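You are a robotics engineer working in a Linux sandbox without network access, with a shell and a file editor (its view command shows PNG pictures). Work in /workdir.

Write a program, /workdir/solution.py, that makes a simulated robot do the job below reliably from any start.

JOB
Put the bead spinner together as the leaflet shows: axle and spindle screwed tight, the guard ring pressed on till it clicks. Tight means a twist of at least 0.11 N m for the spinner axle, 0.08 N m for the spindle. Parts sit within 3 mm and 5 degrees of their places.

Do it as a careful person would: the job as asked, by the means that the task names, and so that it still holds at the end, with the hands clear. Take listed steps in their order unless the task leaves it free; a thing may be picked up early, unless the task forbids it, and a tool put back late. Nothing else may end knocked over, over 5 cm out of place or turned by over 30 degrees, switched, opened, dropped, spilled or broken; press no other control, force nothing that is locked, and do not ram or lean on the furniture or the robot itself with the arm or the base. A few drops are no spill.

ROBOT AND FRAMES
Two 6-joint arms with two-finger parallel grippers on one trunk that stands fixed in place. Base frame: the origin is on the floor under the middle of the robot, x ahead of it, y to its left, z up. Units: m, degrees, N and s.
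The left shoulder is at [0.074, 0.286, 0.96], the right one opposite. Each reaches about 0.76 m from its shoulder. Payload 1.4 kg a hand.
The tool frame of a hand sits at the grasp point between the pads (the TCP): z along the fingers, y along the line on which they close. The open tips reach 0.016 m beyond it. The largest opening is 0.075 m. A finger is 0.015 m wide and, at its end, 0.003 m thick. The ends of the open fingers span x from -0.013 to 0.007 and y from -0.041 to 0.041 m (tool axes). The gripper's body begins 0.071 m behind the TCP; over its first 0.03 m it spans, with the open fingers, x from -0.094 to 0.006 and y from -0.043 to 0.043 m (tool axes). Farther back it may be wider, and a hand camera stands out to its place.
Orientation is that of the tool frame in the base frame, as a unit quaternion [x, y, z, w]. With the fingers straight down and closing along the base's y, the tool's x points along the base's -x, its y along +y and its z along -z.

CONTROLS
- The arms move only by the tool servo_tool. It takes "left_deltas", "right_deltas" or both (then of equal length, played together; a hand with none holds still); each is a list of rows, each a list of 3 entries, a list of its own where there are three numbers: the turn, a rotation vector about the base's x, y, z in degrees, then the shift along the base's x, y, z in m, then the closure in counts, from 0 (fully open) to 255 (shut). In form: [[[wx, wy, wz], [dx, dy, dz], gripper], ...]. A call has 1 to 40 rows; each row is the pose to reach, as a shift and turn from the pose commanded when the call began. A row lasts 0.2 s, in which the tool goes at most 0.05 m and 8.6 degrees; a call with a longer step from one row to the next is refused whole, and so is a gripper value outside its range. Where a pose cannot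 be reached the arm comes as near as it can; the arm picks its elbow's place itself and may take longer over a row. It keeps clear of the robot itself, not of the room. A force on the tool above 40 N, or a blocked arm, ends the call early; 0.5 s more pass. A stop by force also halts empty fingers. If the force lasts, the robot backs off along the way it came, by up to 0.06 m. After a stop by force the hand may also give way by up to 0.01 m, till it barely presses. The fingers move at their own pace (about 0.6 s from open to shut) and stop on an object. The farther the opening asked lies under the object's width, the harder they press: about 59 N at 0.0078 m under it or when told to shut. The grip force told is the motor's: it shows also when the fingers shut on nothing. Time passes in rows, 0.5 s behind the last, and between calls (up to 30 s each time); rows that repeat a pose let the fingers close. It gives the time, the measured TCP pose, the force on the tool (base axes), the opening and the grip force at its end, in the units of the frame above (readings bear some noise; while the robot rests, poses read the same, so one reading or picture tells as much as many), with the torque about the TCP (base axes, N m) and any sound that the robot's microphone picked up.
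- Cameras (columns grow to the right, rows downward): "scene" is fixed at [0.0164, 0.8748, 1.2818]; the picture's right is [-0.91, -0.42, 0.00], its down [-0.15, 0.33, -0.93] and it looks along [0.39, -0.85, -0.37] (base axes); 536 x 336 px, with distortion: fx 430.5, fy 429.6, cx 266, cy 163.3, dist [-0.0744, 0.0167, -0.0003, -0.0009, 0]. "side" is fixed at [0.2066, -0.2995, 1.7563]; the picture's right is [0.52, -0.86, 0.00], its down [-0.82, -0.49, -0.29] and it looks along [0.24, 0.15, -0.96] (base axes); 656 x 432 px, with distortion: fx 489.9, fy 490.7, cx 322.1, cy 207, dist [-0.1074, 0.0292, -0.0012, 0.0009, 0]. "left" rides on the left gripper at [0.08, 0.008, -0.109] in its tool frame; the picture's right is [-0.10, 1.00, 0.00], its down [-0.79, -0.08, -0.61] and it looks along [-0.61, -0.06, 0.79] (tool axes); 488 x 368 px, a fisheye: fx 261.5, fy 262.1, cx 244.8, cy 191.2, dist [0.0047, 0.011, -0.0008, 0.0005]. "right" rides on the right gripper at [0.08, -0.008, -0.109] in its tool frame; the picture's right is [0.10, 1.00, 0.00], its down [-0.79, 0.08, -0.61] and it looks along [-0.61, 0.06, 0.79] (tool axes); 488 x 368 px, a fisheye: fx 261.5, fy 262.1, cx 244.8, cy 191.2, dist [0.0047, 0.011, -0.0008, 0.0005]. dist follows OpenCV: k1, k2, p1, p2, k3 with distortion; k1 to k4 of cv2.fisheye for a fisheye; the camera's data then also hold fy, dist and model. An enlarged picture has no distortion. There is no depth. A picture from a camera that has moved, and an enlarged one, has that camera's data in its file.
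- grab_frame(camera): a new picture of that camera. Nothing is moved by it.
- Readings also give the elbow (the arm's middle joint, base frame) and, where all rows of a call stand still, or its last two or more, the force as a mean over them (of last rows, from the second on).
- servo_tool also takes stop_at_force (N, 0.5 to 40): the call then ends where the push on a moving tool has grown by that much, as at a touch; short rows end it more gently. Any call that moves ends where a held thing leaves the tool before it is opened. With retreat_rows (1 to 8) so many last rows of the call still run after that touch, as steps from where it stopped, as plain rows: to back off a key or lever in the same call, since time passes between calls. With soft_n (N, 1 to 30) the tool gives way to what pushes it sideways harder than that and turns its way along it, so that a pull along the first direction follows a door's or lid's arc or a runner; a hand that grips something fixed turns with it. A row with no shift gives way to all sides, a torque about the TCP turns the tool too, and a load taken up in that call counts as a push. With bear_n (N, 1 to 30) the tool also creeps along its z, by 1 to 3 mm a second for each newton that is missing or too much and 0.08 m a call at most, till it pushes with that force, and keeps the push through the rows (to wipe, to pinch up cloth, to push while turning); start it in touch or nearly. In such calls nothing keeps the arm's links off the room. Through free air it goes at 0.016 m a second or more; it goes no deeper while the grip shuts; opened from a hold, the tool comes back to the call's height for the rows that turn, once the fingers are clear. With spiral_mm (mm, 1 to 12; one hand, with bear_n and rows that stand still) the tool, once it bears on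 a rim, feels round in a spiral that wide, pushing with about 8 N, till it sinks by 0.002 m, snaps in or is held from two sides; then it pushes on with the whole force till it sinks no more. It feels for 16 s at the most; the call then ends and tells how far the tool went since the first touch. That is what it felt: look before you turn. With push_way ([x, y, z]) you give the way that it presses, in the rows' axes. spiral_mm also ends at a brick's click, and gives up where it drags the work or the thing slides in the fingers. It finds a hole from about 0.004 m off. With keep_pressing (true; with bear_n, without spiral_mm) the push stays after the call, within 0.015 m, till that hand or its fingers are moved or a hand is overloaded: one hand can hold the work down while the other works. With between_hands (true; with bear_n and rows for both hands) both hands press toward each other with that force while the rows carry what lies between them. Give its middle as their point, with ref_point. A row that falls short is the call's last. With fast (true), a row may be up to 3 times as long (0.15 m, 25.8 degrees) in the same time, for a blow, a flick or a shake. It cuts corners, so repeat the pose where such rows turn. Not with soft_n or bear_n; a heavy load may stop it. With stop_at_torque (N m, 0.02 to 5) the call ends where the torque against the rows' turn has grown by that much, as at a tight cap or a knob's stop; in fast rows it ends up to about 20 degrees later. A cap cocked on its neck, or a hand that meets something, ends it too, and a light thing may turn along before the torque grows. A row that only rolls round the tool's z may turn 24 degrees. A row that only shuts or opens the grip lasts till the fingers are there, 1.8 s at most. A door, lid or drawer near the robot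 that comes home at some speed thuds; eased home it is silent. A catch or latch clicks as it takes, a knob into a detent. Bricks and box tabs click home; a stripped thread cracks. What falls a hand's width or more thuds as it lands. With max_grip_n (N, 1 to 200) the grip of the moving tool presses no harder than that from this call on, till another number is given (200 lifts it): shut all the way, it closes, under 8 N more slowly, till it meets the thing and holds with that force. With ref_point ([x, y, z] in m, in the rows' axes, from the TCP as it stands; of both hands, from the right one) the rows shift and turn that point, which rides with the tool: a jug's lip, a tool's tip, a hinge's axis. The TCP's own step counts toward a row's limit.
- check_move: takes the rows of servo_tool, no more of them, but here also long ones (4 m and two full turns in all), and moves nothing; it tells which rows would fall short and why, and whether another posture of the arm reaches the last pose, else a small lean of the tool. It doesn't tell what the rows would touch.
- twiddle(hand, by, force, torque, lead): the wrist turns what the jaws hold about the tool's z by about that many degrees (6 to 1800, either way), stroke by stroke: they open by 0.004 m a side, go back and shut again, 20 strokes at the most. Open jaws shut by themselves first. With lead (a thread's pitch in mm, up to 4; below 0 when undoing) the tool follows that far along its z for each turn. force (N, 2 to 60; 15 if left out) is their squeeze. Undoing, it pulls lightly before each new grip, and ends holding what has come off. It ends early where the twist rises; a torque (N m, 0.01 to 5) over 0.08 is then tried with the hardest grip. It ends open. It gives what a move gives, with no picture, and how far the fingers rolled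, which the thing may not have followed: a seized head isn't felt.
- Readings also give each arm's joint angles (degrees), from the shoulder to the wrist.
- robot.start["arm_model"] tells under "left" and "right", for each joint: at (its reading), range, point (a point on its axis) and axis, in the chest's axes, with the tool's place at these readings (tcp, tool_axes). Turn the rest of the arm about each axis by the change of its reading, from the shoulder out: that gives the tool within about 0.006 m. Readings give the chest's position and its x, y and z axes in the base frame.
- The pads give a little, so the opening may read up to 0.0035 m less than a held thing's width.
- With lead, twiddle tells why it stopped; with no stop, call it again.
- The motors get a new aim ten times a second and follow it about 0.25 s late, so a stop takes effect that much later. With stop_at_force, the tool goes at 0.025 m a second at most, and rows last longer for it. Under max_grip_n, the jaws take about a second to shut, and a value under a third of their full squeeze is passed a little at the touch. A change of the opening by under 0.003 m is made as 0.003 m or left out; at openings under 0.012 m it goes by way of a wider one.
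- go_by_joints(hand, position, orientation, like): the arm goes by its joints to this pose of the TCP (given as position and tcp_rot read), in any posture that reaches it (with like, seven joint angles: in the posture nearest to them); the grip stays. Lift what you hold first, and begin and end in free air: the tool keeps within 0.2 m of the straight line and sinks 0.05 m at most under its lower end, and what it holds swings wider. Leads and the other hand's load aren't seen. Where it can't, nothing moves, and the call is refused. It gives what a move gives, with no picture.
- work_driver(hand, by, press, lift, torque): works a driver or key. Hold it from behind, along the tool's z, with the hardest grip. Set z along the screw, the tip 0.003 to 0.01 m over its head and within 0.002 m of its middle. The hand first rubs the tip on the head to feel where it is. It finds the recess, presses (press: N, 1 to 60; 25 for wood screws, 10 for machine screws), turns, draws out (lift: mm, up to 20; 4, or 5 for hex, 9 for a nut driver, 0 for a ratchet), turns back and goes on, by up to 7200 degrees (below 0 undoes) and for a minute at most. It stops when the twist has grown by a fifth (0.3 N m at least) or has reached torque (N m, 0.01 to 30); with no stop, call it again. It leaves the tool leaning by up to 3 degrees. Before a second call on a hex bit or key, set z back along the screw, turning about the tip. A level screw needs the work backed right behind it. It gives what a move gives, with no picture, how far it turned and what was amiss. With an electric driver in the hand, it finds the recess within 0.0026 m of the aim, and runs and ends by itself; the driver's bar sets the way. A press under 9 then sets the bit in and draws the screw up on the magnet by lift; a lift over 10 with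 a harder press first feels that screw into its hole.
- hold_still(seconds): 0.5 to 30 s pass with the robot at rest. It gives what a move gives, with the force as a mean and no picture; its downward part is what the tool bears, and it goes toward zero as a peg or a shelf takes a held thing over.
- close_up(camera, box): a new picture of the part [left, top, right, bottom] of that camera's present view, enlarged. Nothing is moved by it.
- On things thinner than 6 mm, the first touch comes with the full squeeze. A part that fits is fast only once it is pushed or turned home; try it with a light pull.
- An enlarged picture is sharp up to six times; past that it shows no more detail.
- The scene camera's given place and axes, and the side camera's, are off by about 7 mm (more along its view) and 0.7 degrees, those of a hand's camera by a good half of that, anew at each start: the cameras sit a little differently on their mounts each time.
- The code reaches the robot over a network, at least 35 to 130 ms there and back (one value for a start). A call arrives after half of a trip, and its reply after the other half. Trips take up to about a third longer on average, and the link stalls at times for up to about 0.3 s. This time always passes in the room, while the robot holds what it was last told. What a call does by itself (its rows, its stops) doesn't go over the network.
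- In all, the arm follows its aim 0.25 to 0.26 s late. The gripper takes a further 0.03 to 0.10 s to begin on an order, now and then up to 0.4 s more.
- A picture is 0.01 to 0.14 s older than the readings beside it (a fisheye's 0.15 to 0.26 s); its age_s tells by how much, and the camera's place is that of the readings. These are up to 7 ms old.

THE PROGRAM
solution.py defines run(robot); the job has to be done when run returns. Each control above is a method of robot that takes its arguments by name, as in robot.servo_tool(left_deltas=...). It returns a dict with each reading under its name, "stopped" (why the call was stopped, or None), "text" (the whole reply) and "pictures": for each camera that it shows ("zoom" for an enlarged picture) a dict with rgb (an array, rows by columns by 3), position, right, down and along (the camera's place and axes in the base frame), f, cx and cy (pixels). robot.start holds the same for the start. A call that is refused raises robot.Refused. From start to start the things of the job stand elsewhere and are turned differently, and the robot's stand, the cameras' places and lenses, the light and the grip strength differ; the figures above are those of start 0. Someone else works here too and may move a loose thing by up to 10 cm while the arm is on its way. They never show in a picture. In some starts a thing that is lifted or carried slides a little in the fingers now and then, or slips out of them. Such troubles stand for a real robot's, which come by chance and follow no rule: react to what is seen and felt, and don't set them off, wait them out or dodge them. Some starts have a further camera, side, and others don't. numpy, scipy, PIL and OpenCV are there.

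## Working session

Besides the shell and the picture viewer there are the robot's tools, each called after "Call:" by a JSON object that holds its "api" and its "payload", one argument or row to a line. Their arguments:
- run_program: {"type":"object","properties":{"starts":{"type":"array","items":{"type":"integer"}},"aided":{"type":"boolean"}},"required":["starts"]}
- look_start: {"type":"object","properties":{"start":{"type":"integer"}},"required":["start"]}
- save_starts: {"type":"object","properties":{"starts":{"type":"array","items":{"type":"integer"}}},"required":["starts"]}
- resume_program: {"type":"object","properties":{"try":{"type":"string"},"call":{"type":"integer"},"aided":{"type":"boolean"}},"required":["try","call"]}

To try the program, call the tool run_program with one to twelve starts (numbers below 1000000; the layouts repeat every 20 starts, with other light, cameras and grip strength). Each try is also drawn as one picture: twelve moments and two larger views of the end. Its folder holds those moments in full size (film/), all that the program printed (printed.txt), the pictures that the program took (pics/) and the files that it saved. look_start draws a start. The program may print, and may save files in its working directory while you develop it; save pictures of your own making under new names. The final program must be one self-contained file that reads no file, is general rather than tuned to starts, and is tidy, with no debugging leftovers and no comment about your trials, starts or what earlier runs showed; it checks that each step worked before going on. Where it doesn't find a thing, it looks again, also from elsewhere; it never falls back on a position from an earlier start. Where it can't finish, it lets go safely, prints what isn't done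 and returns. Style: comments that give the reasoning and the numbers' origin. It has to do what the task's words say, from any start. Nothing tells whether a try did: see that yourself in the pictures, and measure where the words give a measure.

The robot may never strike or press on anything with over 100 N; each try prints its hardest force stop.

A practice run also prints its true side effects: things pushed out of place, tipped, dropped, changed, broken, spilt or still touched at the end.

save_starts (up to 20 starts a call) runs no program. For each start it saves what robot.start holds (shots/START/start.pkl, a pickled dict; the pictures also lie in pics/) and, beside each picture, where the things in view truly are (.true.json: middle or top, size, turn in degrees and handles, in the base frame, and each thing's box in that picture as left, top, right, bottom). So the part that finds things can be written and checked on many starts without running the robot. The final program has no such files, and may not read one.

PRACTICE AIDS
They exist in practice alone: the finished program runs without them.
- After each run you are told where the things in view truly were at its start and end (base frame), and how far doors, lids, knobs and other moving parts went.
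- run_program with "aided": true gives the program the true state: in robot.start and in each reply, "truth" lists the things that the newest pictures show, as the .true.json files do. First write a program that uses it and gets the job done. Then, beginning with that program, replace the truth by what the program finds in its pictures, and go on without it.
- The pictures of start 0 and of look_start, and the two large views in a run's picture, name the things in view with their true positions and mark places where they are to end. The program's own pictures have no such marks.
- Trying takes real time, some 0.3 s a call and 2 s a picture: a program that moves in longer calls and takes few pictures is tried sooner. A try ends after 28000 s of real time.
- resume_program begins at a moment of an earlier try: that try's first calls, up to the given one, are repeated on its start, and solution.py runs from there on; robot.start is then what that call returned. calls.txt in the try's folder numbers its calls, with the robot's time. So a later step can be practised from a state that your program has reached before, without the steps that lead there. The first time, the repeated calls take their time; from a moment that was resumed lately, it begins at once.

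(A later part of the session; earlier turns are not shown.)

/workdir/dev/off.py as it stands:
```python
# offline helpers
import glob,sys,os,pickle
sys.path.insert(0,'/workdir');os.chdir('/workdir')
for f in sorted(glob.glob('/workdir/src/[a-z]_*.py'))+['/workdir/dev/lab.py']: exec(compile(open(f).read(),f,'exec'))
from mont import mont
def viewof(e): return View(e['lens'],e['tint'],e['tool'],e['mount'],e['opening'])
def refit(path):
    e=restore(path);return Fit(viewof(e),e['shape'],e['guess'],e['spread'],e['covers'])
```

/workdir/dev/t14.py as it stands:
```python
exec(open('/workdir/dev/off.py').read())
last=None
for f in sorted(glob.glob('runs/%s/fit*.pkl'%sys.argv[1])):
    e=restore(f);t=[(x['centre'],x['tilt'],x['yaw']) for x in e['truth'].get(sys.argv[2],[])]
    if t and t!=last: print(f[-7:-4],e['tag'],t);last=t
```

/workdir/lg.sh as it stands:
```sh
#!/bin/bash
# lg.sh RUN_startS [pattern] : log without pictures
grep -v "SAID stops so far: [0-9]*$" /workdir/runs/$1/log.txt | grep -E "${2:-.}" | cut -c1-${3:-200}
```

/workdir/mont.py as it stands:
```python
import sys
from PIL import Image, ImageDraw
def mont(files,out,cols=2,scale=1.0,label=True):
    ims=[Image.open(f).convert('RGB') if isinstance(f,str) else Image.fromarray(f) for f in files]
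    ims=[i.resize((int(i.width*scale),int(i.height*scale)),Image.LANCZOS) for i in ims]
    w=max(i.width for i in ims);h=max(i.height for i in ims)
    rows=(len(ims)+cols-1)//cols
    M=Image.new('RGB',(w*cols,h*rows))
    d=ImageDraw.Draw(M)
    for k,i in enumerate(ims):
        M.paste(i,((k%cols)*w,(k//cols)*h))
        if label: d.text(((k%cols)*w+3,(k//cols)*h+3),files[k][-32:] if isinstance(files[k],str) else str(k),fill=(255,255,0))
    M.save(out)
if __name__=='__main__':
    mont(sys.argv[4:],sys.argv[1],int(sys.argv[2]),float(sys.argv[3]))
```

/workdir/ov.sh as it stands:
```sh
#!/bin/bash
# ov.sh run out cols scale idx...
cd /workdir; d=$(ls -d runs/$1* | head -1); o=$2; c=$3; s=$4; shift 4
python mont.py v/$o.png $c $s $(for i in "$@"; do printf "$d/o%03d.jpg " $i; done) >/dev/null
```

Call:
{"api": "run_program", "payload": {
  "starts": [8,100,101,102,103,104,105,106,107,108],
  "aided": true
}}

```text
start 8: the program ran to its end; ended at 156 s after 81 calls; force stops 0; side effects: none; picture: runs/050_start8/film.png
truly, at the start (base frame, m): spinner foot middle [0.562, 0.007, 0.75], turned -93.0 degrees; ball bearing middle [0.511, -0.12, 0.768], turned 91.0 degrees; ball bearing middle [0.427, -0.121, 0.768], turned 91.0 degrees; spacer sleeve middle [0.469, -0.12, 0.773], turned 91.0 degrees; spinner bowl middle [0.577, 0.226, 0.77], turned 88.0 degrees; beading needle middle [0.599, -0.121, 0.796], turned 111.0 degrees; spinner axle middle [0.516, -0.21, 0.753], turned -39.0 degrees; guard ring middle [0.45, 0.169, 0.752], turned 89.0 degrees; spindle middle [0.428, 0.061, 0.75], turned 167.0 degrees; brake cheek middle [0.458, -0.445, 0.774], turned -87.0 degrees; brake cheek middle [0.458, -0.365, 0.774], turned -93.0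 degrees; seed bead dish middle [0.433, -0.57, 0.753], turned 90.0 degrees; plain cheek middle [0.528, -0.445, 0.771], turned -94.0 degrees; plain cheek middle [0.528, -0.365, 0.771], turned -86.0 degrees; peg block middle [0.517, -0.12, 0.755], turned -89.0 degrees; coil bridge middle [0.603, -0.435, 0.779], turned -3.0 degrees
truly, at the end (base frame, m): spinner foot middle [0.562, 0.007, 0.75], turned -93.0 degrees; ball bearing middle [0.511, -0.12, 0.768], turned 91.0 degrees; ball bearing middle [0.427, -0.121, 0.768], turned 91.0 degrees; spacer sleeve middle [0.469, -0.12, 0.773], turned 91.0 degrees; spinner bowl middle [0.577, 0.226, 0.77], turned 88.0 degrees; beading needle middle [0.599, -0.121, 0.796], turned 111.0 degrees; spinner axle middle [0.56, -0.056, 0.779], turned 143.0 degrees; guard ring middle [0.45, 0.169, 0.752], turned 89.0 degrees; spindle middle [0.428, 0.061, 0.75], turned 167.0 degrees; peg block middle [0.517, -0.12, 0.755], turned -89.0 degrees; leaflet middle [0.746, 0.008, 0.873], turned -91.0 degrees; coil bridge middle [0.603, -0.325, 0.779], turned 3.0 degrees; plain cheek middle [0.528, -0.365, 0.771], turned -86.0 degrees; brake cheek middle [0.458, -0.365, 0.774], turned -93.0 degrees; coil bridge middle [0.603, -0.435, 0.779], turned -3.0 degrees; plain cheek middle [0.528, -0.445, 0.771], turned -94.0 degrees
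True

start 100: the program ran to its end; ended at 168 s after 90 calls; force stops 0; side effects: none; picture: runs/050_start100/film.png
truly, at the start (base frame, m): spinner foot middle [0.55, -0.082, 0.75], turned -90.0 degrees; ball bearing middle [0.482, -0.247, 0.768], turned 85.0 degrees; ball bearing middle [0.398, -0.24, 0.768], turned 85.0 degrees; spacer sleeve middle [0.44, -0.244, 0.773], turned 85.0 degrees; spinner bowl middle [0.546, 0.103, 0.77], turned 86.0 degrees; beading needle middle [0.569, -0.257, 0.796], turned 105.0 degrees; spinner axle middle [0.556, -0.364, 0.753], turned 120.0 degrees; guard ring middle [0.397, 0.102, 0.752], turned 81.0 degrees; spindle middle [0.393, -0.148, 0.75], turned 144.0 degrees; peg block middle [0.488, -0.248, 0.755], turned -95.0 degrees; brake cheek middle [0.458, -0.465, 0.774], turned -93.0 degrees; plain cheek middle [0.528, -0.465, 0.771], turned -86.0 degrees; brake cheek middle [0.458, -0.545, 0.774], turned -87.0 degrees; coil bridge middle [0.603, -0.425, 0.779], turned 3.0 degrees; plain cheek middle [0.528, -0.545, 0.771], turned -94.0 degrees
truly, at the end (base frame, m): spinner foot middle [0.55, -0.082, 0.75], turned -90.0 degrees; ball bearing middle [0.482, -0.247, 0.768], turned 85.0 degrees; ball bearing middle [0.398, -0.24, 0.768], turned 85.0 degrees; spacer sleeve middle [0.44, -0.244, 0.773], turned 85.0 degrees; spinner bowl middle [0.546, 0.103, 0.77], turned 86.0 degrees; beading needle middle [0.569, -0.257, 0.796], turned 105.0 degrees; spinner axle middle [0.55, -0.145, 0.779], turned -161.0 degrees; guard ring middle [0.397, 0.102, 0.752], turned 81.0 degrees; spindle middle [0.393, -0.148, 0.75], turned 144.0 degrees; peg block middle [0.488, -0.248, 0.755], turned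 -95.0 degrees; leaflet middle [0.746, -0.124, 0.873], turned -89.0 degrees; coil bridge middle [0.603, -0.425, 0.779], turned 3.0 degrees; plain cheek middle [0.528, -0.465, 0.771], turned -86.0 degrees; brake cheek middle [0.458, -0.465, 0.774], turned -93.0 degrees; coil bridge middle [0.603, -0.535, 0.779], turned -3.0 degrees; plain cheek middle [0.528, -0.545, 0.771], turned -94.0 degrees
True

start 101: the program ran to its end; ended at 144 s after 70 calls; force stops 0; side effects: none; picture: runs/050_start101/film.png
truly, at the start (base frame, m): spinner foot middle [0.51, -0.037, 0.75], turned -86.0 degrees; ball bearing middle [0.461, -0.223, 0.768], turned 81.0 degrees; ball bearing middle [0.378, -0.21, 0.768], turned 81.0 degrees; spacer sleeve middle [0.419, -0.217, 0.773], turned 81.0 degrees; spinner bowl middle [0.519, 0.177, 0.77], turned 93.0 degrees; beading needle middle [0.547, -0.238, 0.796], turned 101.0 degrees; spinner axle middle [0.395, 0.003, 0.753], turned 45.0 degrees; guard ring middle [0.392, 0.118, 0.752], turned 91.0 degrees; spindle middle [0.367, -0.086, 0.75], turned -91.0 degrees; peg block middle [0.467, -0.224, 0.755], turned -99.0 degrees; brake cheek middle [0.408, -0.415, 0.774], turned -93.0 degrees; plain cheek middle [0.478, -0.415, 0.771], turned -86.0 degrees; coil bridge middle [0.553, -0.375, 0.779], turned 3.0 degrees; brake cheek middle [0.408, -0.495, 0.774], turned -87.0 degrees; leaflet middle [0.696, -0.055, 0.873], turned -89.0 degrees; plain cheek middle [0.478, -0.495, 0.771], turned -94.0 degrees
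truly, at the end (base frame, m): spinner foot middle [0.51, -0.037, 0.75], turned -86.0 degrees; ball bearing middle [0.461, -0.223, 0.768], turned 81.0 degrees; ball bearing middle [0.378, -0.21, 0.768], turned 81.0 degrees; spacer sleeve middle [0.419, -0.217, 0.773], turned 81.0 degrees; spinner bowl middle [0.519, 0.177, 0.77], turned 93.0 degrees; beading needle middle [0.547, -0.238, 0.796], turned 101.0 degrees; spinner axle middle [0.516, -0.101, 0.779], turned 167.0 degrees; guard ring middle [0.392, 0.118, 0.752], turned 91.0 degrees; spindle middle [0.367, -0.086, 0.75], turned -91.0 degrees; peg block middle [0.467, -0.224, 0.755], turned -99.0 degrees; leaflet middle [0.696, -0.055, 0.873], turned -89.0 degrees; coil bridge middle [0.553, -0.375, 0.779], turned 3.0 degrees; plain cheek middle [0.478, -0.415, 0.771], turned -86.0 degrees; brake cheek middle [0.408, -0.415, 0.774], turned -93.0 degrees; coil bridge middle [0.553, -0.485, 0.779], turned -3.0 degrees; plain cheek middle [0.478, -0.495, 0.771], turned -94.0 degrees
True

start 102: the program ran to its end; ended at 234 s after 108 calls; force stops 0; side effects: none; picture: runs/050_start102/film.png
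truly, at the start (base frame, m): spinner foot middle [0.369, -0.037, 0.75], turned -72.0 degrees; ball bearing middle [0.358, -0.206, 0.768], turned 94.0 degrees; ball bearing middle [0.274, -0.211, 0.768], turned 94.0 degrees; spacer sleeve middle [0.316, -0.209, 0.773], turned 94.0 degrees; spinner bowl middle [0.431, 0.178, 0.77], turned 86.0 degrees; beading needle middle [0.445, -0.203, 0.796], turned 114.0 degrees; spinner axle middle [0.324, -0.274, 0.753], turned 11.0 degrees; guard ring middle [0.287, 0.155, 0.752], turned 90.0 degrees; spindle middle [0.237, -0.042, 0.75], turned 90.0 degrees; peg block middle [0.364, -0.206, 0.755], turned -86.0 degrees; brake cheek middle [0.308, -0.415, 0.774], turned -93.0 degrees; coil bridge middle [0.453, -0.375, 0.779], turned 3.0 degrees; plain cheek middle [0.378, -0.415, 0.771], turned -86.0 degrees; leaflet middle [0.597, -0.02, 0.873], turned -90.0 degrees; brake cheek middle [0.308, -0.495, 0.774], turned -87.0 degrees; plain cheek middle [0.378, -0.495, 0.771], turned -94.0 degrees
truly, at the end (base frame, m): spinner foot middle [0.369, -0.037, 0.75], turned -72.0 degrees; ball bearing middle [0.358, -0.206, 0.768], turned 94.0 degrees; ball bearing middle [0.274, -0.211, 0.768], turned 94.0 degrees; spacer sleeve middle [0.316, -0.209, 0.773], turned 94.0 degrees; spinner bowl middle [0.431, 0.178, 0.77], turned 86.0 degrees; beading needle middle [0.445, -0.203, 0.796], turned 114.0 degrees; spinner axle middle [0.391, -0.098, 0.779], turned 112.0 degrees; guard ring middle [0.287, 0.155, 0.752], turned 90.0 degrees; spindle middle [0.237, -0.042, 0.75], turned 90.0 degrees; peg block middle [0.364, -0.206, 0.755], turned -86.0 degrees; leaflet middle [0.597, -0.02, 0.873], turned -90.0 degrees; coil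 bridge middle [0.453, -0.375, 0.779], turned 3.0 degrees; plain cheek middle [0.378, -0.415, 0.771], turned -86.0 degrees; brake cheek middle [0.308, -0.415, 0.774], turned -93.0 degrees; coil bridge middle [0.453, -0.485, 0.779], turned -3.0 degrees; plain cheek middle [0.378, -0.495, 0.771], turned -94.0 degrees
Trouble: stopped in row 7 (right hand): the held thing left the tool; the commanded pose is now the measured one
True

start 103: the program ran to its end; ended at 123 s after 61 calls; force stops 0; side effects: none; picture: runs/050_start103/film.png
truly, at the start (base frame, m): spinner foot middle [0.446, -0.145, 0.75], turned -85.0 degrees; ball bearing middle [0.412, -0.28, 0.768], turned 90.0 degrees; ball bearing middle [0.328, -0.28, 0.768], turned 90.0 degrees; spacer sleeve middle [0.37, -0.28, 0.773], turned 90.0 degrees; spinner bowl middle [0.483, 0.038, 0.77], turned 89.0 degrees; beading needle middle [0.499, -0.282, 0.796], turned 110.0 degrees; spinner axle middle [0.291, -0.169, 0.753], turned -137.0 degrees; guard ring middle [0.339, 0.061, 0.752], turned 100.0 degrees; spindle middle [0.367, -0.385, 0.75], turned -109.0 degrees; peg block middle [0.418, -0.28, 0.755], turned -90.0 degrees; brake cheek middle [0.358, -0.515, 0.774], turned -93.0 degrees; plain cheek middle [0.428, -0.515, 0.771], turned -86.0 degrees; coil bridge middle [0.503, -0.475, 0.779], turned 3.0 degrees; brake cheek middle [0.358, -0.595, 0.774], turned -87.0 degrees; plain cheek middle [0.428, -0.595, 0.771], turned -94.0 degrees; coil bridge middle [0.503, -0.585, 0.779], turned -3.0 degrees
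truly, at the end (base frame, m): spinner foot middle [0.446, -0.145, 0.75], turned -85.0 degrees; ball bearing middle [0.412, -0.28, 0.768], turned 90.0 degrees; ball bearing middle [0.328, -0.28, 0.768], turned 90.0 degrees; spacer sleeve middle [0.37, -0.28, 0.773], turned 90.0 degrees; spinner bowl middle [0.483, 0.038, 0.77], turned 89.0 degrees; beading needle middle [0.499, -0.282, 0.796], turned 110.0 degrees; spinner axle middle [0.455, -0.208, 0.779], turned -149.0 degrees; guard ring middle [0.339, 0.061, 0.752], turned 100.0 degrees; spindle middle [0.367, -0.385, 0.75], turned -109.0 degrees; peg block middle [0.418, -0.28, 0.755], turned -90.0 degrees; leaflet middle [0.647, -0.12, 0.873], turned -90.0 degrees; coil bridge middle [0.503, -0.475, 0.779], turned 3.0 degrees; plain cheek middle [0.428, -0.515, 0.771], turned -86.0 degrees; brake cheek middle [0.358, -0.515, 0.774], turned -93.0 degrees; coil bridge middle [0.503, -0.585, 0.779], turned -3.0 degrees; plain cheek middle [0.428, -0.595, 0.771], turned -94.0 degrees
True

start 104: the program ran to its end; ended at 164 s after 79 calls; force stops 0; side effects: none; picture: runs/050_start104/film.png
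truly, at the start (base frame, m): spinner foot middle [0.536, -0.102, 0.75], turned -92.0 degrees; ball bearing middle [0.512, -0.23, 0.768], turned 90.0 degrees; ball bearing middle [0.428, -0.23, 0.768], turned 90.0 degrees; spacer sleeve middle [0.47, -0.23, 0.773], turned 90.0 degrees; spinner bowl middle [0.567, 0.113, 0.77], turned 92.0 degrees; beading needle middle [0.599, -0.232, 0.796], turned 110.0 degrees; spinner axle middle [0.484, -0.325, 0.753], turned -15.0 degrees; guard ring middle [0.441, 0.07, 0.752], turned 86.0 degrees; spindle middle [0.388, -0.294, 0.75], turned 162.0 degrees; brake cheek middle [0.458, -0.465, 0.774], turned -93.0 degrees; peg block middle [0.518, -0.23, 0.755], turned -90.0 degrees; plain cheek middle [0.528, -0.465, 0.771], turned -86.0 degrees; brake cheek middle [0.458, -0.545, 0.774], turned -87.0 degrees; coil bridge middle [0.603, -0.425, 0.779], turned 3.0 degrees; plain cheek middle [0.528, -0.545, 0.771], turned -94.0 degrees
truly, at the end (base frame, m): spinner foot middle [0.536, -0.102, 0.75], turned -92.0 degrees; ball bearing middle [0.512, -0.23, 0.768], turned 90.0 degrees; ball bearing middle [0.428, -0.23, 0.768], turned 90.0 degrees; spacer sleeve middle [0.47, -0.23, 0.773], turned 90.0 degrees; spinner bowl middle [0.567, 0.113, 0.77], turned 92.0 degrees; beading needle middle [0.599, -0.232, 0.796], turned 110.0 degrees; spinner axle middle [0.534, -0.166, 0.779], turned 129.0 degrees; guard ring middle [0.441, 0.07, 0.752], turned 86.0 degrees; spindle middle [0.388, -0.292, 0.75], turned 105.0 degrees; peg block middle [0.518, -0.23, 0.755], turned -90.0 degrees; leaflet middle [0.747, -0.07, 0.873], turned -90.0 degrees; coil bridge middle [0.603, -0.425, 0.779], turned 3.0 degrees; plain cheek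 middle [0.528, -0.465, 0.771], turned -86.0 degrees; brake cheek middle [0.458, -0.465, 0.774], turned -93.0 degrees; coil bridge middle [0.603, -0.535, 0.779], turned -3.0 degrees; plain cheek middle [0.528, -0.545, 0.771], turned -94.0 degrees
True

start 105: the program ran to its end; ended at 129 s after 66 calls; force stops 0; side effects: none; picture: runs/050_start105/film.png
truly, at the start (base frame, m): spinner foot middle [0.514, -0.072, 0.75], turned -90.0 degrees; ball bearing middle [0.456, -0.271, 0.768], turned 95.0 degrees; ball bearing middle [0.372, -0.279, 0.768], turned 95.0 degrees; spacer sleeve middle [0.414, -0.275, 0.773], turned 95.0 degrees; spinner bowl middle [0.514, 0.104, 0.77], turned 89.0 degrees; beading needle middle [0.543, -0.266, 0.796], turned 115.0 degrees; spinner axle middle [0.422, -0.192, 0.753], turned 69.0 degrees; guard ring middle [0.365, -0.006, 0.752], turned 52.0 degrees; spindle middle [0.336, -0.152, 0.75], turned 118.0 degrees; peg block middle [0.462, -0.271, 0.755], turned -85.0 degrees; brake cheek middle [0.408, -0.465, 0.774], turned -93.0 degrees; plain cheek middle [0.478, -0.465, 0.771], turned -86.0 degrees; coil bridge middle [0.553, -0.425, 0.779], turned 3.0 degrees; brake cheek middle [0.408, -0.545, 0.774], turned -87.0 degrees; plain cheek middle [0.478, -0.545, 0.771], turned -94.0 degrees; coil bridge middle [0.553, -0.535, 0.779], turned -3.0 degrees
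truly, at the end (base frame, m): spinner foot middle [0.514, -0.072, 0.75], turned -90.0 degrees; ball bearing middle [0.456, -0.271, 0.768], turned 95.0 degrees; ball bearing middle [0.372, -0.279, 0.768], turned 95.0 degrees; spacer sleeve middle [0.414, -0.275, 0.773], turned 95.0 degrees; spinner bowl middle [0.514, 0.104, 0.77], turned 89.0 degrees; beading needle middle [0.543, -0.266, 0.796], turned 115.0 degrees; spinner axle middle [0.515, -0.135, 0.779], turned 177.0 degrees; guard ring middle [0.365, -0.006, 0.752], turned 52.0 degrees; spindle middle [0.336, -0.152, 0.75], turned 118.0 degrees; peg block middle [0.462, -0.271, 0.755], turned -85.0 degrees; leaflet middle [0.697, -0.07, 0.873], turned -90.0 degrees; coil bridge middle [0.553, -0.425, 0.779], turned 3.0 degrees; plain cheek middle [0.478, -0.465, 0.771], turned -86.0 degrees; brake cheek middle [0.408, -0.465, 0.774], turned -93.0 degrees; coil bridge middle [0.553, -0.535, 0.779], turned -3.0 degrees; plain cheek middle [0.478, -0.545, 0.771], turned -94.0 degrees
True

start 106: the program ran to its end; ended at 141 s after 80 calls; force stops 0; side effects: none; picture: runs/050_start106/film.png
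truly, at the start (base frame, m): spinner foot middle [0.404, -0.105, 0.75], turned -87.0 degrees; ball bearing middle [0.363, -0.273, 0.768], turned 89.0 degrees; ball bearing middle [0.279, -0.271, 0.768], turned 89.0 degrees; spacer sleeve middle [0.321, -0.272, 0.773], turned 89.0 degrees; spinner bowl middle [0.357, 0.07, 0.77], turned 99.0 degrees; beading needle middle [0.45, -0.276, 0.796], turned 109.0 degrees; spinner axle middle [0.283, -0.22, 0.75], turned 40.0 degrees; guard ring middle [0.268, -0.085, 0.752], turned 91.0 degrees; spindle middle [0.418, -0.387, 0.75], turned -169.0 degrees; peg block middle [0.369, -0.273, 0.755], turned -91.0 degrees; brake cheek middle [0.308, -0.515, 0.774], turned -93.0 degrees; plain cheek middle [0.378, -0.515, 0.771], turned -86.0 degrees; coil bridge middle [0.453, -0.475, 0.779], turned 3.0 degrees; brake cheek middle [0.308, -0.595, 0.774], turned -87.0 degrees; leaflet middle [0.598, -0.137, 0.873], turned -89.0 degrees; plain cheek middle [0.378, -0.595, 0.771], turned -94.0 degrees
truly, at the end (base frame, m): spinner foot middle [0.404, -0.105, 0.75], turned -87.0 degrees; ball bearing middle [0.363, -0.273, 0.768], turned 89.0 degrees; ball bearing middle [0.279, -0.271, 0.768], turned 89.0 degrees; spacer sleeve middle [0.321, -0.272, 0.773], turned 89.0 degrees; spinner bowl middle [0.357, 0.07, 0.77], turned 99.0 degrees; beading needle middle [0.45, -0.276, 0.796], turned 109.0 degrees; spinner axle middle [0.409, -0.167, 0.779], turned 36.0 degrees; guard ring middle [0.268, -0.085, 0.752], turned 91.0 degrees; spindle middle [0.418, -0.387, 0.75], turned -169.0 degrees; peg block middle [0.369, -0.273, 0.755], turned -91.0 degrees; leaflet middle [0.598, -0.137, 0.873], turned -89.0 degrees; coil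 bridge middle [0.453, -0.475, 0.779], turned 3.0 degrees; plain cheek middle [0.378, -0.515, 0.771], turned -86.0 degrees; brake cheek middle [0.308, -0.515, 0.774], turned -93.0 degrees; coil bridge middle [0.453, -0.585, 0.779], turned -3.0 degrees; plain cheek middle [0.378, -0.595, 0.771], turned -94.0 degrees
True

start 107: the program ran to its end; ended at 262 s after 130 calls; force stops 0; side effects: none; picture: runs/050_start107/film.png
truly, at the start (base frame, m): spinner foot middle [0.512, 0.093, 0.75], turned 95.0 degrees; ball bearing middle [0.437, -0.064, 0.768], turned 84.0 degrees; ball bearing middle [0.354, -0.054, 0.768], turned 84.0 degrees; spacer sleeve middle [0.395, -0.059, 0.773], turned 84.0 degrees; spinner bowl middle [0.518, 0.249, 0.77], turned 91.0 degrees; beading needle middle [0.524, -0.076, 0.796], turned 104.0 degrees; spinner axle middle [0.373, -0.147, 0.753], turned 137.0 degrees; guard ring middle [0.372, 0.268, 0.752], turned -113.0 degrees; spindle middle [0.365, 0.063, 0.75], turned 177.0 degrees; peg block middle [0.443, -0.064, 0.755], turned -96.0 degrees; brake cheek middle [0.408, -0.315, 0.774], turned -93.0 degrees; plain cheek middle [0.478, -0.315, 0.771], turned -86.0 degrees; coil bridge middle [0.553, -0.275, 0.779], turned 3.0 degrees; brake cheek middle [0.408, -0.395, 0.774], turned -87.0 degrees; plain cheek middle [0.478, -0.395, 0.771], turned -94.0 degrees; coil bridge middle [0.553, -0.385, 0.779], turned -3.0 degrees
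truly, at the end (base frame, m): spinner foot middle [0.512, 0.093, 0.75], turned 95.0 degrees; ball bearing middle [0.437, -0.064, 0.768], turned 84.0 degrees; ball bearing middle [0.354, -0.054, 0.768], turned 84.0 degrees; spacer sleeve middle [0.395, -0.059, 0.773], turned 84.0 degrees; spinner bowl middle [0.518, 0.249, 0.77], turned 91.0 degrees; beading needle middle [0.524, -0.076, 0.796], turned 104.0 degrees; spinner axle middle [0.506, 0.157, 0.779], turned -142.0 degrees; guard ring middle [0.372, 0.268, 0.752], turned -113.0 degrees; spindle middle [0.365, 0.063, 0.75], turned 177.0 degrees; leaflet middle [0.699, 0.071, 0.873], turned -90.0 degrees; peg block middle [0.443, -0.064, 0.755], turned -96.0 degrees; coil bridge middle [0.553, -0.275, 0.779], turned 3.0 degrees
Trouble: stopped in row 8 (right hand): the held thing left the tool; the commanded pose is now the measured one
True

start 108: the program ran to its end; ended at 305 s after 136 calls; force stops 1, the hardest at 40 N; side effects: none; picture: runs/050_start108/film.png
truly, at the start (base frame, m): spinner foot middle [0.562, 0.007, 0.75], turned -93.0 degrees; ball bearing middle [0.511, -0.12, 0.768], turned 91.0 degrees; ball bearing middle [0.427, -0.121, 0.768], turned 91.0 degrees; spacer sleeve middle [0.469, -0.121, 0.773], turned 91.0 degrees; spinner bowl middle [0.577, 0.226, 0.77], turned 88.0 degrees; beading needle middle [0.599, -0.121, 0.796], turned 111.0 degrees; spinner axle middle [0.516, -0.21, 0.753], turned -39.0 degrees; guard ring middle [0.45, 0.169, 0.752], turned 89.0 degrees; spindle middle [0.428, 0.061, 0.75], turned 167.0 degrees; brake cheek middle [0.458, -0.445, 0.774], turned -87.0 degrees; brake cheek middle [0.458, -0.365, 0.774],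 turned -93.0 degrees; seed bead dish middle [0.433, -0.57, 0.753], turned 90.0 degrees; plain cheek middle [0.528, -0.445, 0.771], turned -94.0 degrees; plain cheek middle [0.528, -0.365, 0.771], turned -86.0 degrees; coil bridge middle [0.603, -0.435, 0.779], turned -3.0 degrees; peg block middle [0.517, -0.12, 0.755], turned -89.0 degrees
truly, at the end (base frame, m): spinner foot middle [0.562, 0.007, 0.75], turned -93.0 degrees; ball bearing middle [0.511, -0.12, 0.768], turned 90.0 degrees; ball bearing middle [0.427, -0.12, 0.768], turned 90.0 degrees; spacer sleeve middle [0.469, -0.12, 0.773], turned 90.0 degrees; spinner bowl middle [0.577, 0.226, 0.77], turned 88.0 degrees; beading needle middle [0.599, -0.121, 0.796], turned 110.0 degrees; spinner axle middle [0.56, -0.055, 0.779], turned 165.0 degrees; guard ring middle [0.45, 0.169, 0.752], turned 89.0 degrees; spindle middle [0.428, 0.061, 0.75], turned 167.0 degrees; peg block middle [0.517, -0.119, 0.755], turned -90.0 degrees; leaflet middle [0.746, 0.008, 0.873], turned -91.0 degrees; coil bridge middle [0.603, -0.325, 0.779], turned 3.0 degrees; plain cheek middle [0.528, -0.365, 0.771], turned -86.0 degrees; brake cheek middle [0.458, -0.365, 0.774], turned -93.0 degrees; coil bridge middle [0.603, -0.435, 0.779], turned -3.0 degrees; plain cheek middle [0.528, -0.445, 0.771], turned -94.0 degrees
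Trouble: stopped in row 9 (right hand): the held thing left the tool; the commanded pose is now the measured one
Trouble: stopped in row 6 (right hand): the force on the tool passed its limit at 40 N (the readings are from after the stop); the commanded pose is now the measured one
Trouble: the axle is not where it should be
Trouble: no arm has room at the axle
True
```

```bash
cd /workdir; for s in 8 100 101 102 103 104 105 106 107 108; do echo "== $s"; ./lg.sh 050_start$s "FORCED|INSPECTED|AT |shut|TROUBLE|SAID|press 1 " 130; done; python dev/t14.py 050_start108 "spinner axle"
```

```text
== 8
  18   55.7 INSPECTED axle [ 506.6 -214.7  753. ] -57 89 T:r axle [0.516, -0.21] y-39 t90 z0.74
  18   55.7 FORCED 1
  26   66.3 AT axle right hd -57 lean 10 room 41 miss [ 0.1 -0.5 -1.6]
  27   68.4 shut right 0.0065
  31   79.3 press 1 short [-0.2  1.2 -0.4]
  34   83.0 INSPECTED axle [ 464.5 -217.9  750.1] 84 104 T:r axle [0.476, -0.218] y153 t105 z0.726
  36   89.9 INSPECTED axle [ 466.9 -224.   750.1] 84 104 T:r axle [0.476, -0.218] y153 t105 z0.726
  43  104.6 AT axle right hd 84 lean 5 room 41 miss [-0.5  0.4 -0.4]
  44  106.3 shut right 0.0246
  48  113.5 press 1 short [-0.9  0.6 -1.7]
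  51  117.3 INSPECTED axle [ 469.5 -259.5  750.1] 89 104 T:r axle [0.48, -0.259] y160 t105 z0.726
  59  127.5 AT axle right hd 89 lean 19 room 38 miss [ 0.5 -0.6  0.6]
  60  129.5 shut right 0.0065
== 100
  20   55.8 INSPECTED axle [ 563.5 -367.3  753. ] 102 89 T:r axle [0.556, -0.364] y120 t90 z0.74
  20   55.8 FORCED 2
  27   66.0 AT axle right hd 12 lean 30 room 69 miss [-0.4  0.1 -0.8]
  28   67.8 shut right 0.0102
  33   76.4 press 1 short [ 0.3 -0.1  2.5]
  40   89.1 INSPECTED axle [ 467.8 -365.6  750.1] 106 104 T:r axle [0.463, -0.362] y38 t105 z0.726
  44  101.4 INSPECTED axle [ 469.4 -366.6  750.1] 106 104 T:r axle [0.463, -0.362] y38 t105 z0.726
  51  112.4 AT axle right hd -73 lean 25 room 52 miss [-1.  -0.1 -0. ]
  52  114.2 shut right 0.0248
  56  121.5 press 1 short [ 0.7 -0.4  1.6]
  59  125.2 INSPECTED axle [ 471.4 -379.2  750.1] 89 104 T:r axle [0.466, -0.375] y21 t105 z0.726
  67  139.6 AT axle right hd 89 lean 19 room 32 miss [-0.7 -0.9 -0.1]
  68  141.5 shut right 0.0066
== 101
  19   59.4 INSPECTED axle [393.1  -1.4 753. ] 27 89 T:r axle [0.395, 0.003] y45 t90 z0.74
  19   59.4 FORCED 1
  28   79.2 AT axle right hd 27 lean 10 room 48 miss [ 0.3 -0.6 -1.3]
  29   81.1 shut right 0.0066
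  33   90.3 press 1 short [-0.6  0.4  3.6]
  36   94.1 INSPECTED axle [371.9  -1.2 750.1] 107 104 T:r axle [0.368, -0.003] y80 t105 z0.729
  38  101.2 INSPECTED axle [374.5  -4.8 750.1] 106 104 T:r axle [0.368, -0.003] y80 t105 z0.729
  48  116.2 AT axle right hd 106 lean 19 room 19 miss [-0.5 -0.8 -0. ]
  49  118.2 shut right 0.0066
== 102
  18   52.0 INSPECTED axle [ 326.  -277.7  753. ] -7 89 T:r axle [0.324, -0.274] y11 t90 z0.74
  18   52.0 FORCED 2
  25   61.1 AT axle right hd -97 lean 10 room 17 miss [ 0.8 -0.1  0.5]
  26   62.9 shut right 0.0122
  27   64.5 SAID stopped in row 7 (right hand): the held thing left the tool; the commanded pose is now the measured one
  27   64.5 TROUBLE stopped in row 7 (right hand): the held thing left the tool; the commanded pose is now the measured one [('ste
  45  126.3 INSPECTED axle [ 325.8 -271.1  750.1] -30 104 T:r axle [0.324, -0.263] y54 t105 z0.726
  45  126.3 FORCED 2
  52  136.0 AT axle right hd -134 lean 15 room 4 miss [ 0.6 -0.6 -0.2]
  53  138.0 shut right 0.0101
  57  147.7 press 1 short [ 1.2  0.6 -0.3]
  62  154.6 INSPECTED axle [ 312.9 -302.5  750.1] 75 104 T:r axle [0.312, -0.294] y156 t105 z0.726
  66  167.2 INSPECTED axle [ 312.9 -302.6  750.1] 75 104 T:r axle [0.312, -0.294] y156 t105 z0.726
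  73  181.4 AT axle right hd 75 lean 5 room 40 miss [-0.2 -0.4 -0.6]
  74  183.2 shut right 0.0247
  78  190.7 press 1 short [1.  0.6 0.1]
  83  199.4 INSPECTED axle [ 329.9 -323.9  750.1] 46 104 T:r axle [0.329, -0.315] y128 t105 z0.726
  91  212.0 AT axle right hd 46 lean 19 room 43 miss [ 0.8  0.4 -0.4]
  92  214.2 shut right 0.0065
== 103
  20   58.1 INSPECTED axle [ 291.8 -162.7  753. ] -155 89 T:r axle [0.291, -0.169] y-137 t90 z0.74
  20   58.1 FORCED 2
  27   67.0 AT axle right hd 114 lean 0 room 42 miss [ 0.6 -0.3  0.2]
  28   68.7 shut right 0.0121
  32   78.4 press 1 short [ 1.  -0.5  2.1]
  35   82.1 INSPECTED axle [321.2 -98.5 750.1] 121 104 T:r axle [0.317, -0.101] y40 t105 z0.726
  37   86.8 INSPECTED axle [322.8 -99.9 750.1] 120 104 T:r axle [0.317, -0.101] y40 t105 z0.726
  44   99.9 AT axle right hd 120 lean 19 room 49 miss [ 0.1 -0.4 -0.6]
  45  101.9 shut right 0.0065
== 104
  18   54.5 INSPECTED axle [ 489.6 -324.4  753. ] -33 89 T:r axle [0.484, -0.325] y-15 t90 z0.74
  18   54.5 FORCED 1
  25   66.6 AT axle right hd -33 lean 20 room 66 miss [-0.8  0.3  0.4]
  26   68.6 shut right 0.0065
  30   78.4 press 1 short [0.5 0.8 0.4]
  33   81.9 INSPECTED axle [ 464.9 -297.4  750.1] 65 104 T:r axle [0.459, -0.296] y135 t105 z0.726
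  35   88.5 INSPECTED axle [ 465.7 -302.9  750.1] 65 104 T:r axle [0.459, -0.296] y135 t105 z0.726
  42  102.8 AT axle right hd 65 lean 5 room 41 miss [-0.2 -0.2 -0.5]
  43  104.5 shut right 0.0246
  47  116.2 press 1 short [ 0.5 -1.1  1.5]
  52  126.2 INSPECTED axle [ 468.  -294.2  750.1] -89 104 T:r axle [0.463, -0.294] y-20 t105 z0.726
  59  139.1 AT axle right hd -89 lean 19 room 43 miss [ 0.4  0.3 -1.4]
  60  141.0 shut right 0.0065
== 105
  20   60.0 INSPECTED axle [ 421.2 -187.4  753. ] 55 89 T:r axle [0.422, -0.192] y69 t90 z0.74
  20   60.0 FORCED 2
  27   71.6 AT axle right hd -34 lean 10 room 56 miss [1.  0.4 0.1]
  28   73.4 shut right 0.012
  32   81.4 press 1 short [ 0.3  1.6 -0.5]
  37   88.7 INSPECTED axle [ 431.3 -205.5  750.1] 90 104 T:r axle [0.43, -0.199] y53 t105 z0.728
  39   91.8 INSPECTED axle [ 431.9 -205.6  750.1] 90 104 T:r axle [0.43, -0.199] y53 t105 z0.728
  46  104.1 AT axle right hd 90 lean 19 room 37 miss [ 0.8 -0.  -0.2]
  47  106.1 shut right 0.0065
== 106
  18   52.6 INSPECTED axle [ 287.9 -217.3  750.1] -76 104 T:r axle [0.283, -0.22] y40 t105 z0.726
  18   52.6 FORCED 2
  25   62.7 AT axle right hd 28 lean 15 room 44 miss [-0.7 -0.1 -0.7]
  26   64.5 shut right 0.0123
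  30   72.2 press 1 short [ 0.8 -0.3  0.3]
  33   75.7 INSPECTED axle [ 288.3 -200.9  750.1] -45 104 T:r axle [0.284, -0.204] y66 t105 z0.726
  35   81.5 INSPECTED axle [ 289.5 -202.6  750.1] -43 104 T:r axle [0.284, -0.204] y66 t105 z0.726
  42   92.4 AT axle right hd -43 lean 5 room 41 miss [-0.1  0.6 -0.7]
  43   94.2 shut right 0.0245
  47  102.1 press 1 short [0.2 0.4 1.3]
  50  105.6 INSPECTED axle [ 269.7 -199.8  750.1] -3 104 T:r axle [0.265, -0.201] y111 t105 z0.726
  57  114.2 AT axle right hd -3 lean 19 room 43 miss [-0.7  0.3  1.3]
  58  116.1 shut right 0.0066
== 107
  18   55.2 INSPECTED axle [ 370.8 -149.2  753. ] 119 89 T:r axle [0.373, -0.147] y137 t90 z0.74
  18   55.2 FORCED 2
  25   65.5 AT axle right hd 29 lean 10 room 60 miss [-0.6 -0.5  0.1]
  26   67.2 shut right 0.012
  27   69.7 SAID stopped in row 8 (right hand): the held thing left the tool; the commanded pose is now the measured one
  27   69.7 TROUBLE stopped in row 8 (right hand): the held thing left the tool; the commanded pose is now the measured one [('ste
  45  125.3 INSPECTED axle [ 376.  -148.8  750.1] 124 104 T:r axle [0.377, -0.145] y54 t105 z0.726
  45  125.3 FORCED 2
  59  148.4 AT axle left hd 19 lean 15 room 33 miss [-0.7  0.7 -2.4]
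  60  150.6 shut left 0.012
  65  159.0 press 1 short [-1.2  0.5  1.5]
  68  162.7 INSPECTED axle [ 363.3 -121.   750.1] 105 104 T:r axle [0.364, -0.119] y37 t105 z0.726
  71  173.9 INSPECTED axle [ 362.8 -120.9  750.1] 105 104 T:r axle [0.364, -0.119] y37 t105 z0.726
  78  187.9 AT axle right hd 105 lean 5 room 50 miss [ 1.  -0.4 -0.1]
  79  189.7 shut right 0.0246
  83  200.5 press 1 short [-0.2 -1.2 -2.5]
  86  204.2 INSPECTED axle [ 367.6 -139.8  750.1] -48 104 T:r axle [0.37, -0.137] y-114 t105 z0.726
  93  214.5 AT axle right hd -48 lean 5 room 49 miss [-0.5 -0.4  0.3]
  94  216.3 shut right 0.0246
  98  223.1 press 1 short [-0.8 -1.6 -2.9]
 101  226.8 INSPECTED axle [ 367.8 -138.8  750.1] -41 104 T:r axle [0.369, -0.137] y-114 t105 z0.726
 110  237.1 AT axle right hd -41 lean 19 room 39 miss [ 0.1  0.1 -2. ]
 111  239.0 shut right 0.0064
== 108
  18   56.1 INSPECTED axle [ 506.9 -213.9  753. ] -57 89 T:r axle [0.516, -0.21] y-39 t90 z0.74
  18   56.1 FORCED 1
  28   69.0 AT axle right hd -57 lean 10 room 41 miss [ 0.9 -0.2  2.5]
  29   70.8 shut right 0.0067
  30   74.0 SAID stopped in row 9 (right hand): the held thing left the tool; the commanded pose is now the measured one
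  30   74.0 TROUBLE stopped in row 9 (right hand): the held thing left the tool; the commanded pose is now the measured one [('ste
  48  130.6 INSPECTED axle [ 515.3 -238.4  750.1] -60 104 T:r axle [0.525, -0.238] y-112 t105 z0.727
  48  130.6 FORCED 1
  55  140.6 SAID stopped in row 6 (right hand): the force on the tool passed its limit at 40 N (the readings are from after the st
  55  140.6 TROUBLE stopped in row 6 (right hand): the force on the tool passed its limit at 40 N (the readings are from after the
  58  145.0 TROUBLE the axle is not where it should be [('step', 2126), ('new', 2080), ('inspect', 1406), ('lose', 1489)]
  75  200.8 INSPECTED axle [ 437.3 -158.7  750.1] -13 104 T:r axle [0.448, -0.16] y-82 t105 z0.726
  75  200.8 FORCED 1
  75  200.8 TROUBLE no arm has room at the axle [('step', 2127), ('lay_anew', 1586)]
  78  208.8 INSPECTED axle [ 439.6 -164.   750.1] -14 104 T:r axle [0.448, -0.16] y-82 t105 z0.726
  78  208.8 FORCED 1
  85  218.3 AT axle right hd 0 lean 17 room 27 miss [ 0.4 -0.3 -0.6]
  86  220.2 shut right 0.0065
  90  230.6 press 1 short [-0.5 -0.   1. ]
  93  234.4 INSPECTED axle [ 402.4 -223.3  750.1] 98 104 T:r axle [0.414, -0.221] y136 t105 z0.728
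  95  241.7 INSPECTED axle [ 405.7 -228.   750.1] 98 104 T:r axle [0.414, -0.221] y136 t105 z0.728
 102  258.3 AT axle right hd 98 lean 5 room 39 miss [ 0.3 -0.2  1.4]
 103  260.3 shut right 0.0247
 107  267.5 press 1 short [-0.6  0.7 -0.8]
 110  271.4 INSPECTED axle [ 409.9 -258.8  750.1] 88 104 T:r axle [0.42, -0.257] y128 t105 z0.728
 117  280.4 AT axle right hd 88 lean 19 room 46 miss [ 0.8 -0.2 -1.5]
 118  282.4 shut right 0.0067
000 l sight [([0.516, -0.21, 0.753], 90, -39.0)]
009 l sight [([0.525, -0.238, 0.75], 105, -112.0)]
016 r AXLE [([0.526, -0.237, 0.75], 105, -104.0)]
017 l sight [([0.448, -0.16, 0.75], 105, -82.0)]
025 r AXLE [([0.414, -0.221, 0.75], 105, 136.0)]
027 r AXLE [([0.42, -0.257, 0.75], 105, 128.0)]
029 r AXLE [([0.417, -0.257, 0.781], 105, 135.0)]
030 r sight [([0.569, -0.062, 0.807], 26, 162.0)]
032 r FOOT [([0.569, -0.056, 0.813], 25, 162.0)]
034 r FOOT [([0.571, -0.054, 0.795], 25, 162.0)]
```

```bash
cd /workdir && awk '/^--- 17 /,/^--- 23 /' runs/049_start8/replies.txt | grep -E "^---|right_pos|right_tcp|right_wrist_f|right_joint" | cut -c1-220; echo; ./lg.sh 050_start108 . 150 | sed -n '/^  48/,/^  58/p'; awk '/^--- 48 /,/^--- 59 /' runs/050_start108/replies.txt | grep -E "^---|right_pos|right_tcp|right_wrist_f|right_joint|stopped" | cut -c1-220; ./ov.sh 050_start108 a 4 0.75 15 16;
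```

```text
--- 17 servo_tool {'right_deltas': (14, array([  6.4,   7.3, -80.5]), array([ 72.4, -38.3, -95.5]), 0)}
right_position: [0.5281, -0.2133, 0.8528]
right_tcp_rot: [0.558, 0.829, 0.029, 0.019]
right_wrist_force: [-1.7, 0.7, -0.3]
right_joint angles: [5.0, 49.8, 0.0, 62.7, 63.7, 88.7, 72.9]
--- 18 close_up {'camera': 'right', 'box': [170, 31, 315, 176]}
--- 19 servo_tool {'right_deltas': (4, array([-0.3, -0.1,  0.1]), array([-0.8, -0.5,  2.9]), 170)}
right_position: [0.5288, -0.2142, 0.8546]
right_tcp_rot: [0.559, 0.828, 0.029, 0.02]
right_wrist_force: [5.9, 0.9, 0.0]
right_joint angles: [5.0, 49.8, 0.0, 62.2, 64.2, 89.0, 73.1]
--- 20 servo_tool {'right_deltas': (8, array([ 17.2, -25. ,   9.1]), array([-10.2,  -9.5, -20.9]), 170)}
right_position: [0.5176, -0.2237, 0.8293]
right_tcp_rot: [0.473, 0.833, 0.266, 0.108]
right_wrist_force: [1.4, 0.3, -1.1]
right_joint angles: [-2.5, 34.7, 0.0, 104.4, 14.3, 69.0, 61.8]
--- 21 servo_tool {'right_deltas': (2, array([-0.1, -0.1, -0. ]), array([-0.8, -0.3, -0.2]), 170)}
right_position: [0.5169, -0.2245, 0.8283]
right_tcp_rot: [0.473, 0.833, 0.266, 0.108]
right_wrist_force: [2.2, 1.3, -0.3]
right_joint angles: [-2.6, 34.7, 0.0, 104.6, 14.1, 69.0, 61.7]
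--- 22 close_up {'camera': 'right', 'box': [130, 48, 281, 199]}
--- 23 servo_tool {'right_deltas': (6, array([-0. ,  0.3, -0.1]), array([-0.4, -1. , 49.7]), 170)}

  48  130.6 INSPECTED axle [ 515.3 -238.4  750.1] -60 104 T:r axle [0.525, -0.238] y-112 t105 z0.727
  48  130.6 FORCED 1
  52  136.8   o015 r AXLE 0.53/184 s3.0 [-2.9  3.  -7.4  1.1  0.6 -0.1]
  54  138.6   o016 r AXLE 0.39/173 s0.4 [0.1 0.3 0.3 0.2 0.1 0.4]
  55  140.6 SAID stopped in row 6 (right hand): the force on the tool passed its limit at 40 N (the readings are from after the stop); the commanded p
  55  140.6 TROUBLE stopped in row 6 (right hand): the force on the tool passed its limit at 40 N (the readings are from after the stop); the commande
  58  145.0 TROUBLE the axle is not where it should be [('step', 2126), ('new', 2080), ('inspect', 1406), ('lose', 1489)]
--- 48 close_up {'camera': 'right', 'box': [180, 32, 322, 173]}
--- 49 servo_tool {'right_deltas': (4, array([0.4, 0.4, 0. ]), array([-2.9,  0. ,  0.2]), 181)}
right_position: [0.5258, -0.228, 0.8455]
right_tcp_rot: [-0.638, 0.77, -0.005, 0.027]
right_wrist_force: [2.9, 0.9, -0.8]
right_joint angles: [13.4, 51.3, 0.0, 61.1, 64.6, 89.1, -65.8]
--- 50 servo_tool {'right_deltas': (8, array([-7.1, -2.6, 36.3]), array([ -2.3,  -9.5, -27.8]), 181)}
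right_position: [0.5231, -0.2375, 0.8183]
right_tcp_rot: [0.847, -0.53, 0.051, -0.007]
right_wrist_force: [-3.5, -1.7, -0.2]
right_joint angles: [14.3, 43.9, 0.0, 82.3, 49.1, 93.7, -101.8]
--- 51 servo_tool {'right_deltas': (2, array([ 0.1, -0.2, -0. ]), array([1.1, 0.7, 0.7]), 181)}
right_position: [0.5245, -0.2374, 0.8194]
right_tcp_rot: [0.847, -0.529, 0.052, -0.008]
right_wrist_force: [-1.7, -0.1, -0.2]
right_joint angles: [14.3, 43.9, 0.0, 82.1, 49.2, 93.7, -101.8]
--- 52 close_up {'camera': 'right', 'box': [173, 67, 316, 209]}
--- 53 servo_tool {'right_deltas': (4, array([ 1.2,  1.3, -0.3]), array([ -4.8,   3.5, -48.8]), 181)}
right_position: [0.5236, -0.2341, 0.7776]
right_tcp_rot: [0.846, -0.531, 0.049, -0.015]
right_wrist_force: [0.7, 0.4, 1.9]
right_joint angles: [14.4, 47.8, 0.0, 85.1, 41.9, 92.9, -101.5]
--- 54 close_up {'camera': 'right', 'box': [176, 87, 320, 231]}
--- 55 servo_tool {'right_deltas': (6, array([0.3, 0.5, 0.5]), array([ -0.5,  -0.1, -20.1]), 181)}
right_position: [0.5249, -0.2343, 0.7589]
right_tcp_rot: [0.846, -0.531, 0.049, -0.009]
right_wrist_force: [-6.1, -1.6, 1.7]
right_joint angles: [14.5, 50.6, 0.0, 84.8, 39.9, 93.4, -101.4]
stopped in row 6 (right hand): the force on the tool passed its limit at 40 N (the readings are from after the stop); the commanded pose is now the measured one
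--- 56 servo_tool {'right_deltas': (6, array([ 0.2, -0.2,  0.2]), array([ 0.4,  0.9, 52.7]), 181)}
right_position: [0.5224, -0.2343, 0.8061]
right_tcp_rot: [0.847, -0.53, 0.046, -0.009]
right_wrist_force: [0.4, -1.5, -0.1]
right_joint angles: [14.5, 45.1, 0.0, 83.0, 47.5, 93.1, -101.6]
--- 57 servo_tool {'right_deltas': (8, array([  6.4,   2.3, -36.4]), array([ 1. ,  7.3, 38.5]), 181)}
right_position: [0.5265, -0.2253, 0.8506]
right_tcp_rot: [-0.641, 0.767, -0.006, 0.037]
right_wrist_force: [1.3, 0.1, -1.0]
right_joint angles: [13.5, 50.0, 0.0, 62.2, 63.7, 88.8, -66.2]
--- 58 close_up {'camera': 'right', 'box': [178, 32, 321, 175]}
--- 59 servo_tool {'right_deltas': (6, array([ 0.2, -0.6,  0.3]), array([ 0.9, -1. , 55.9]), 181)}
```

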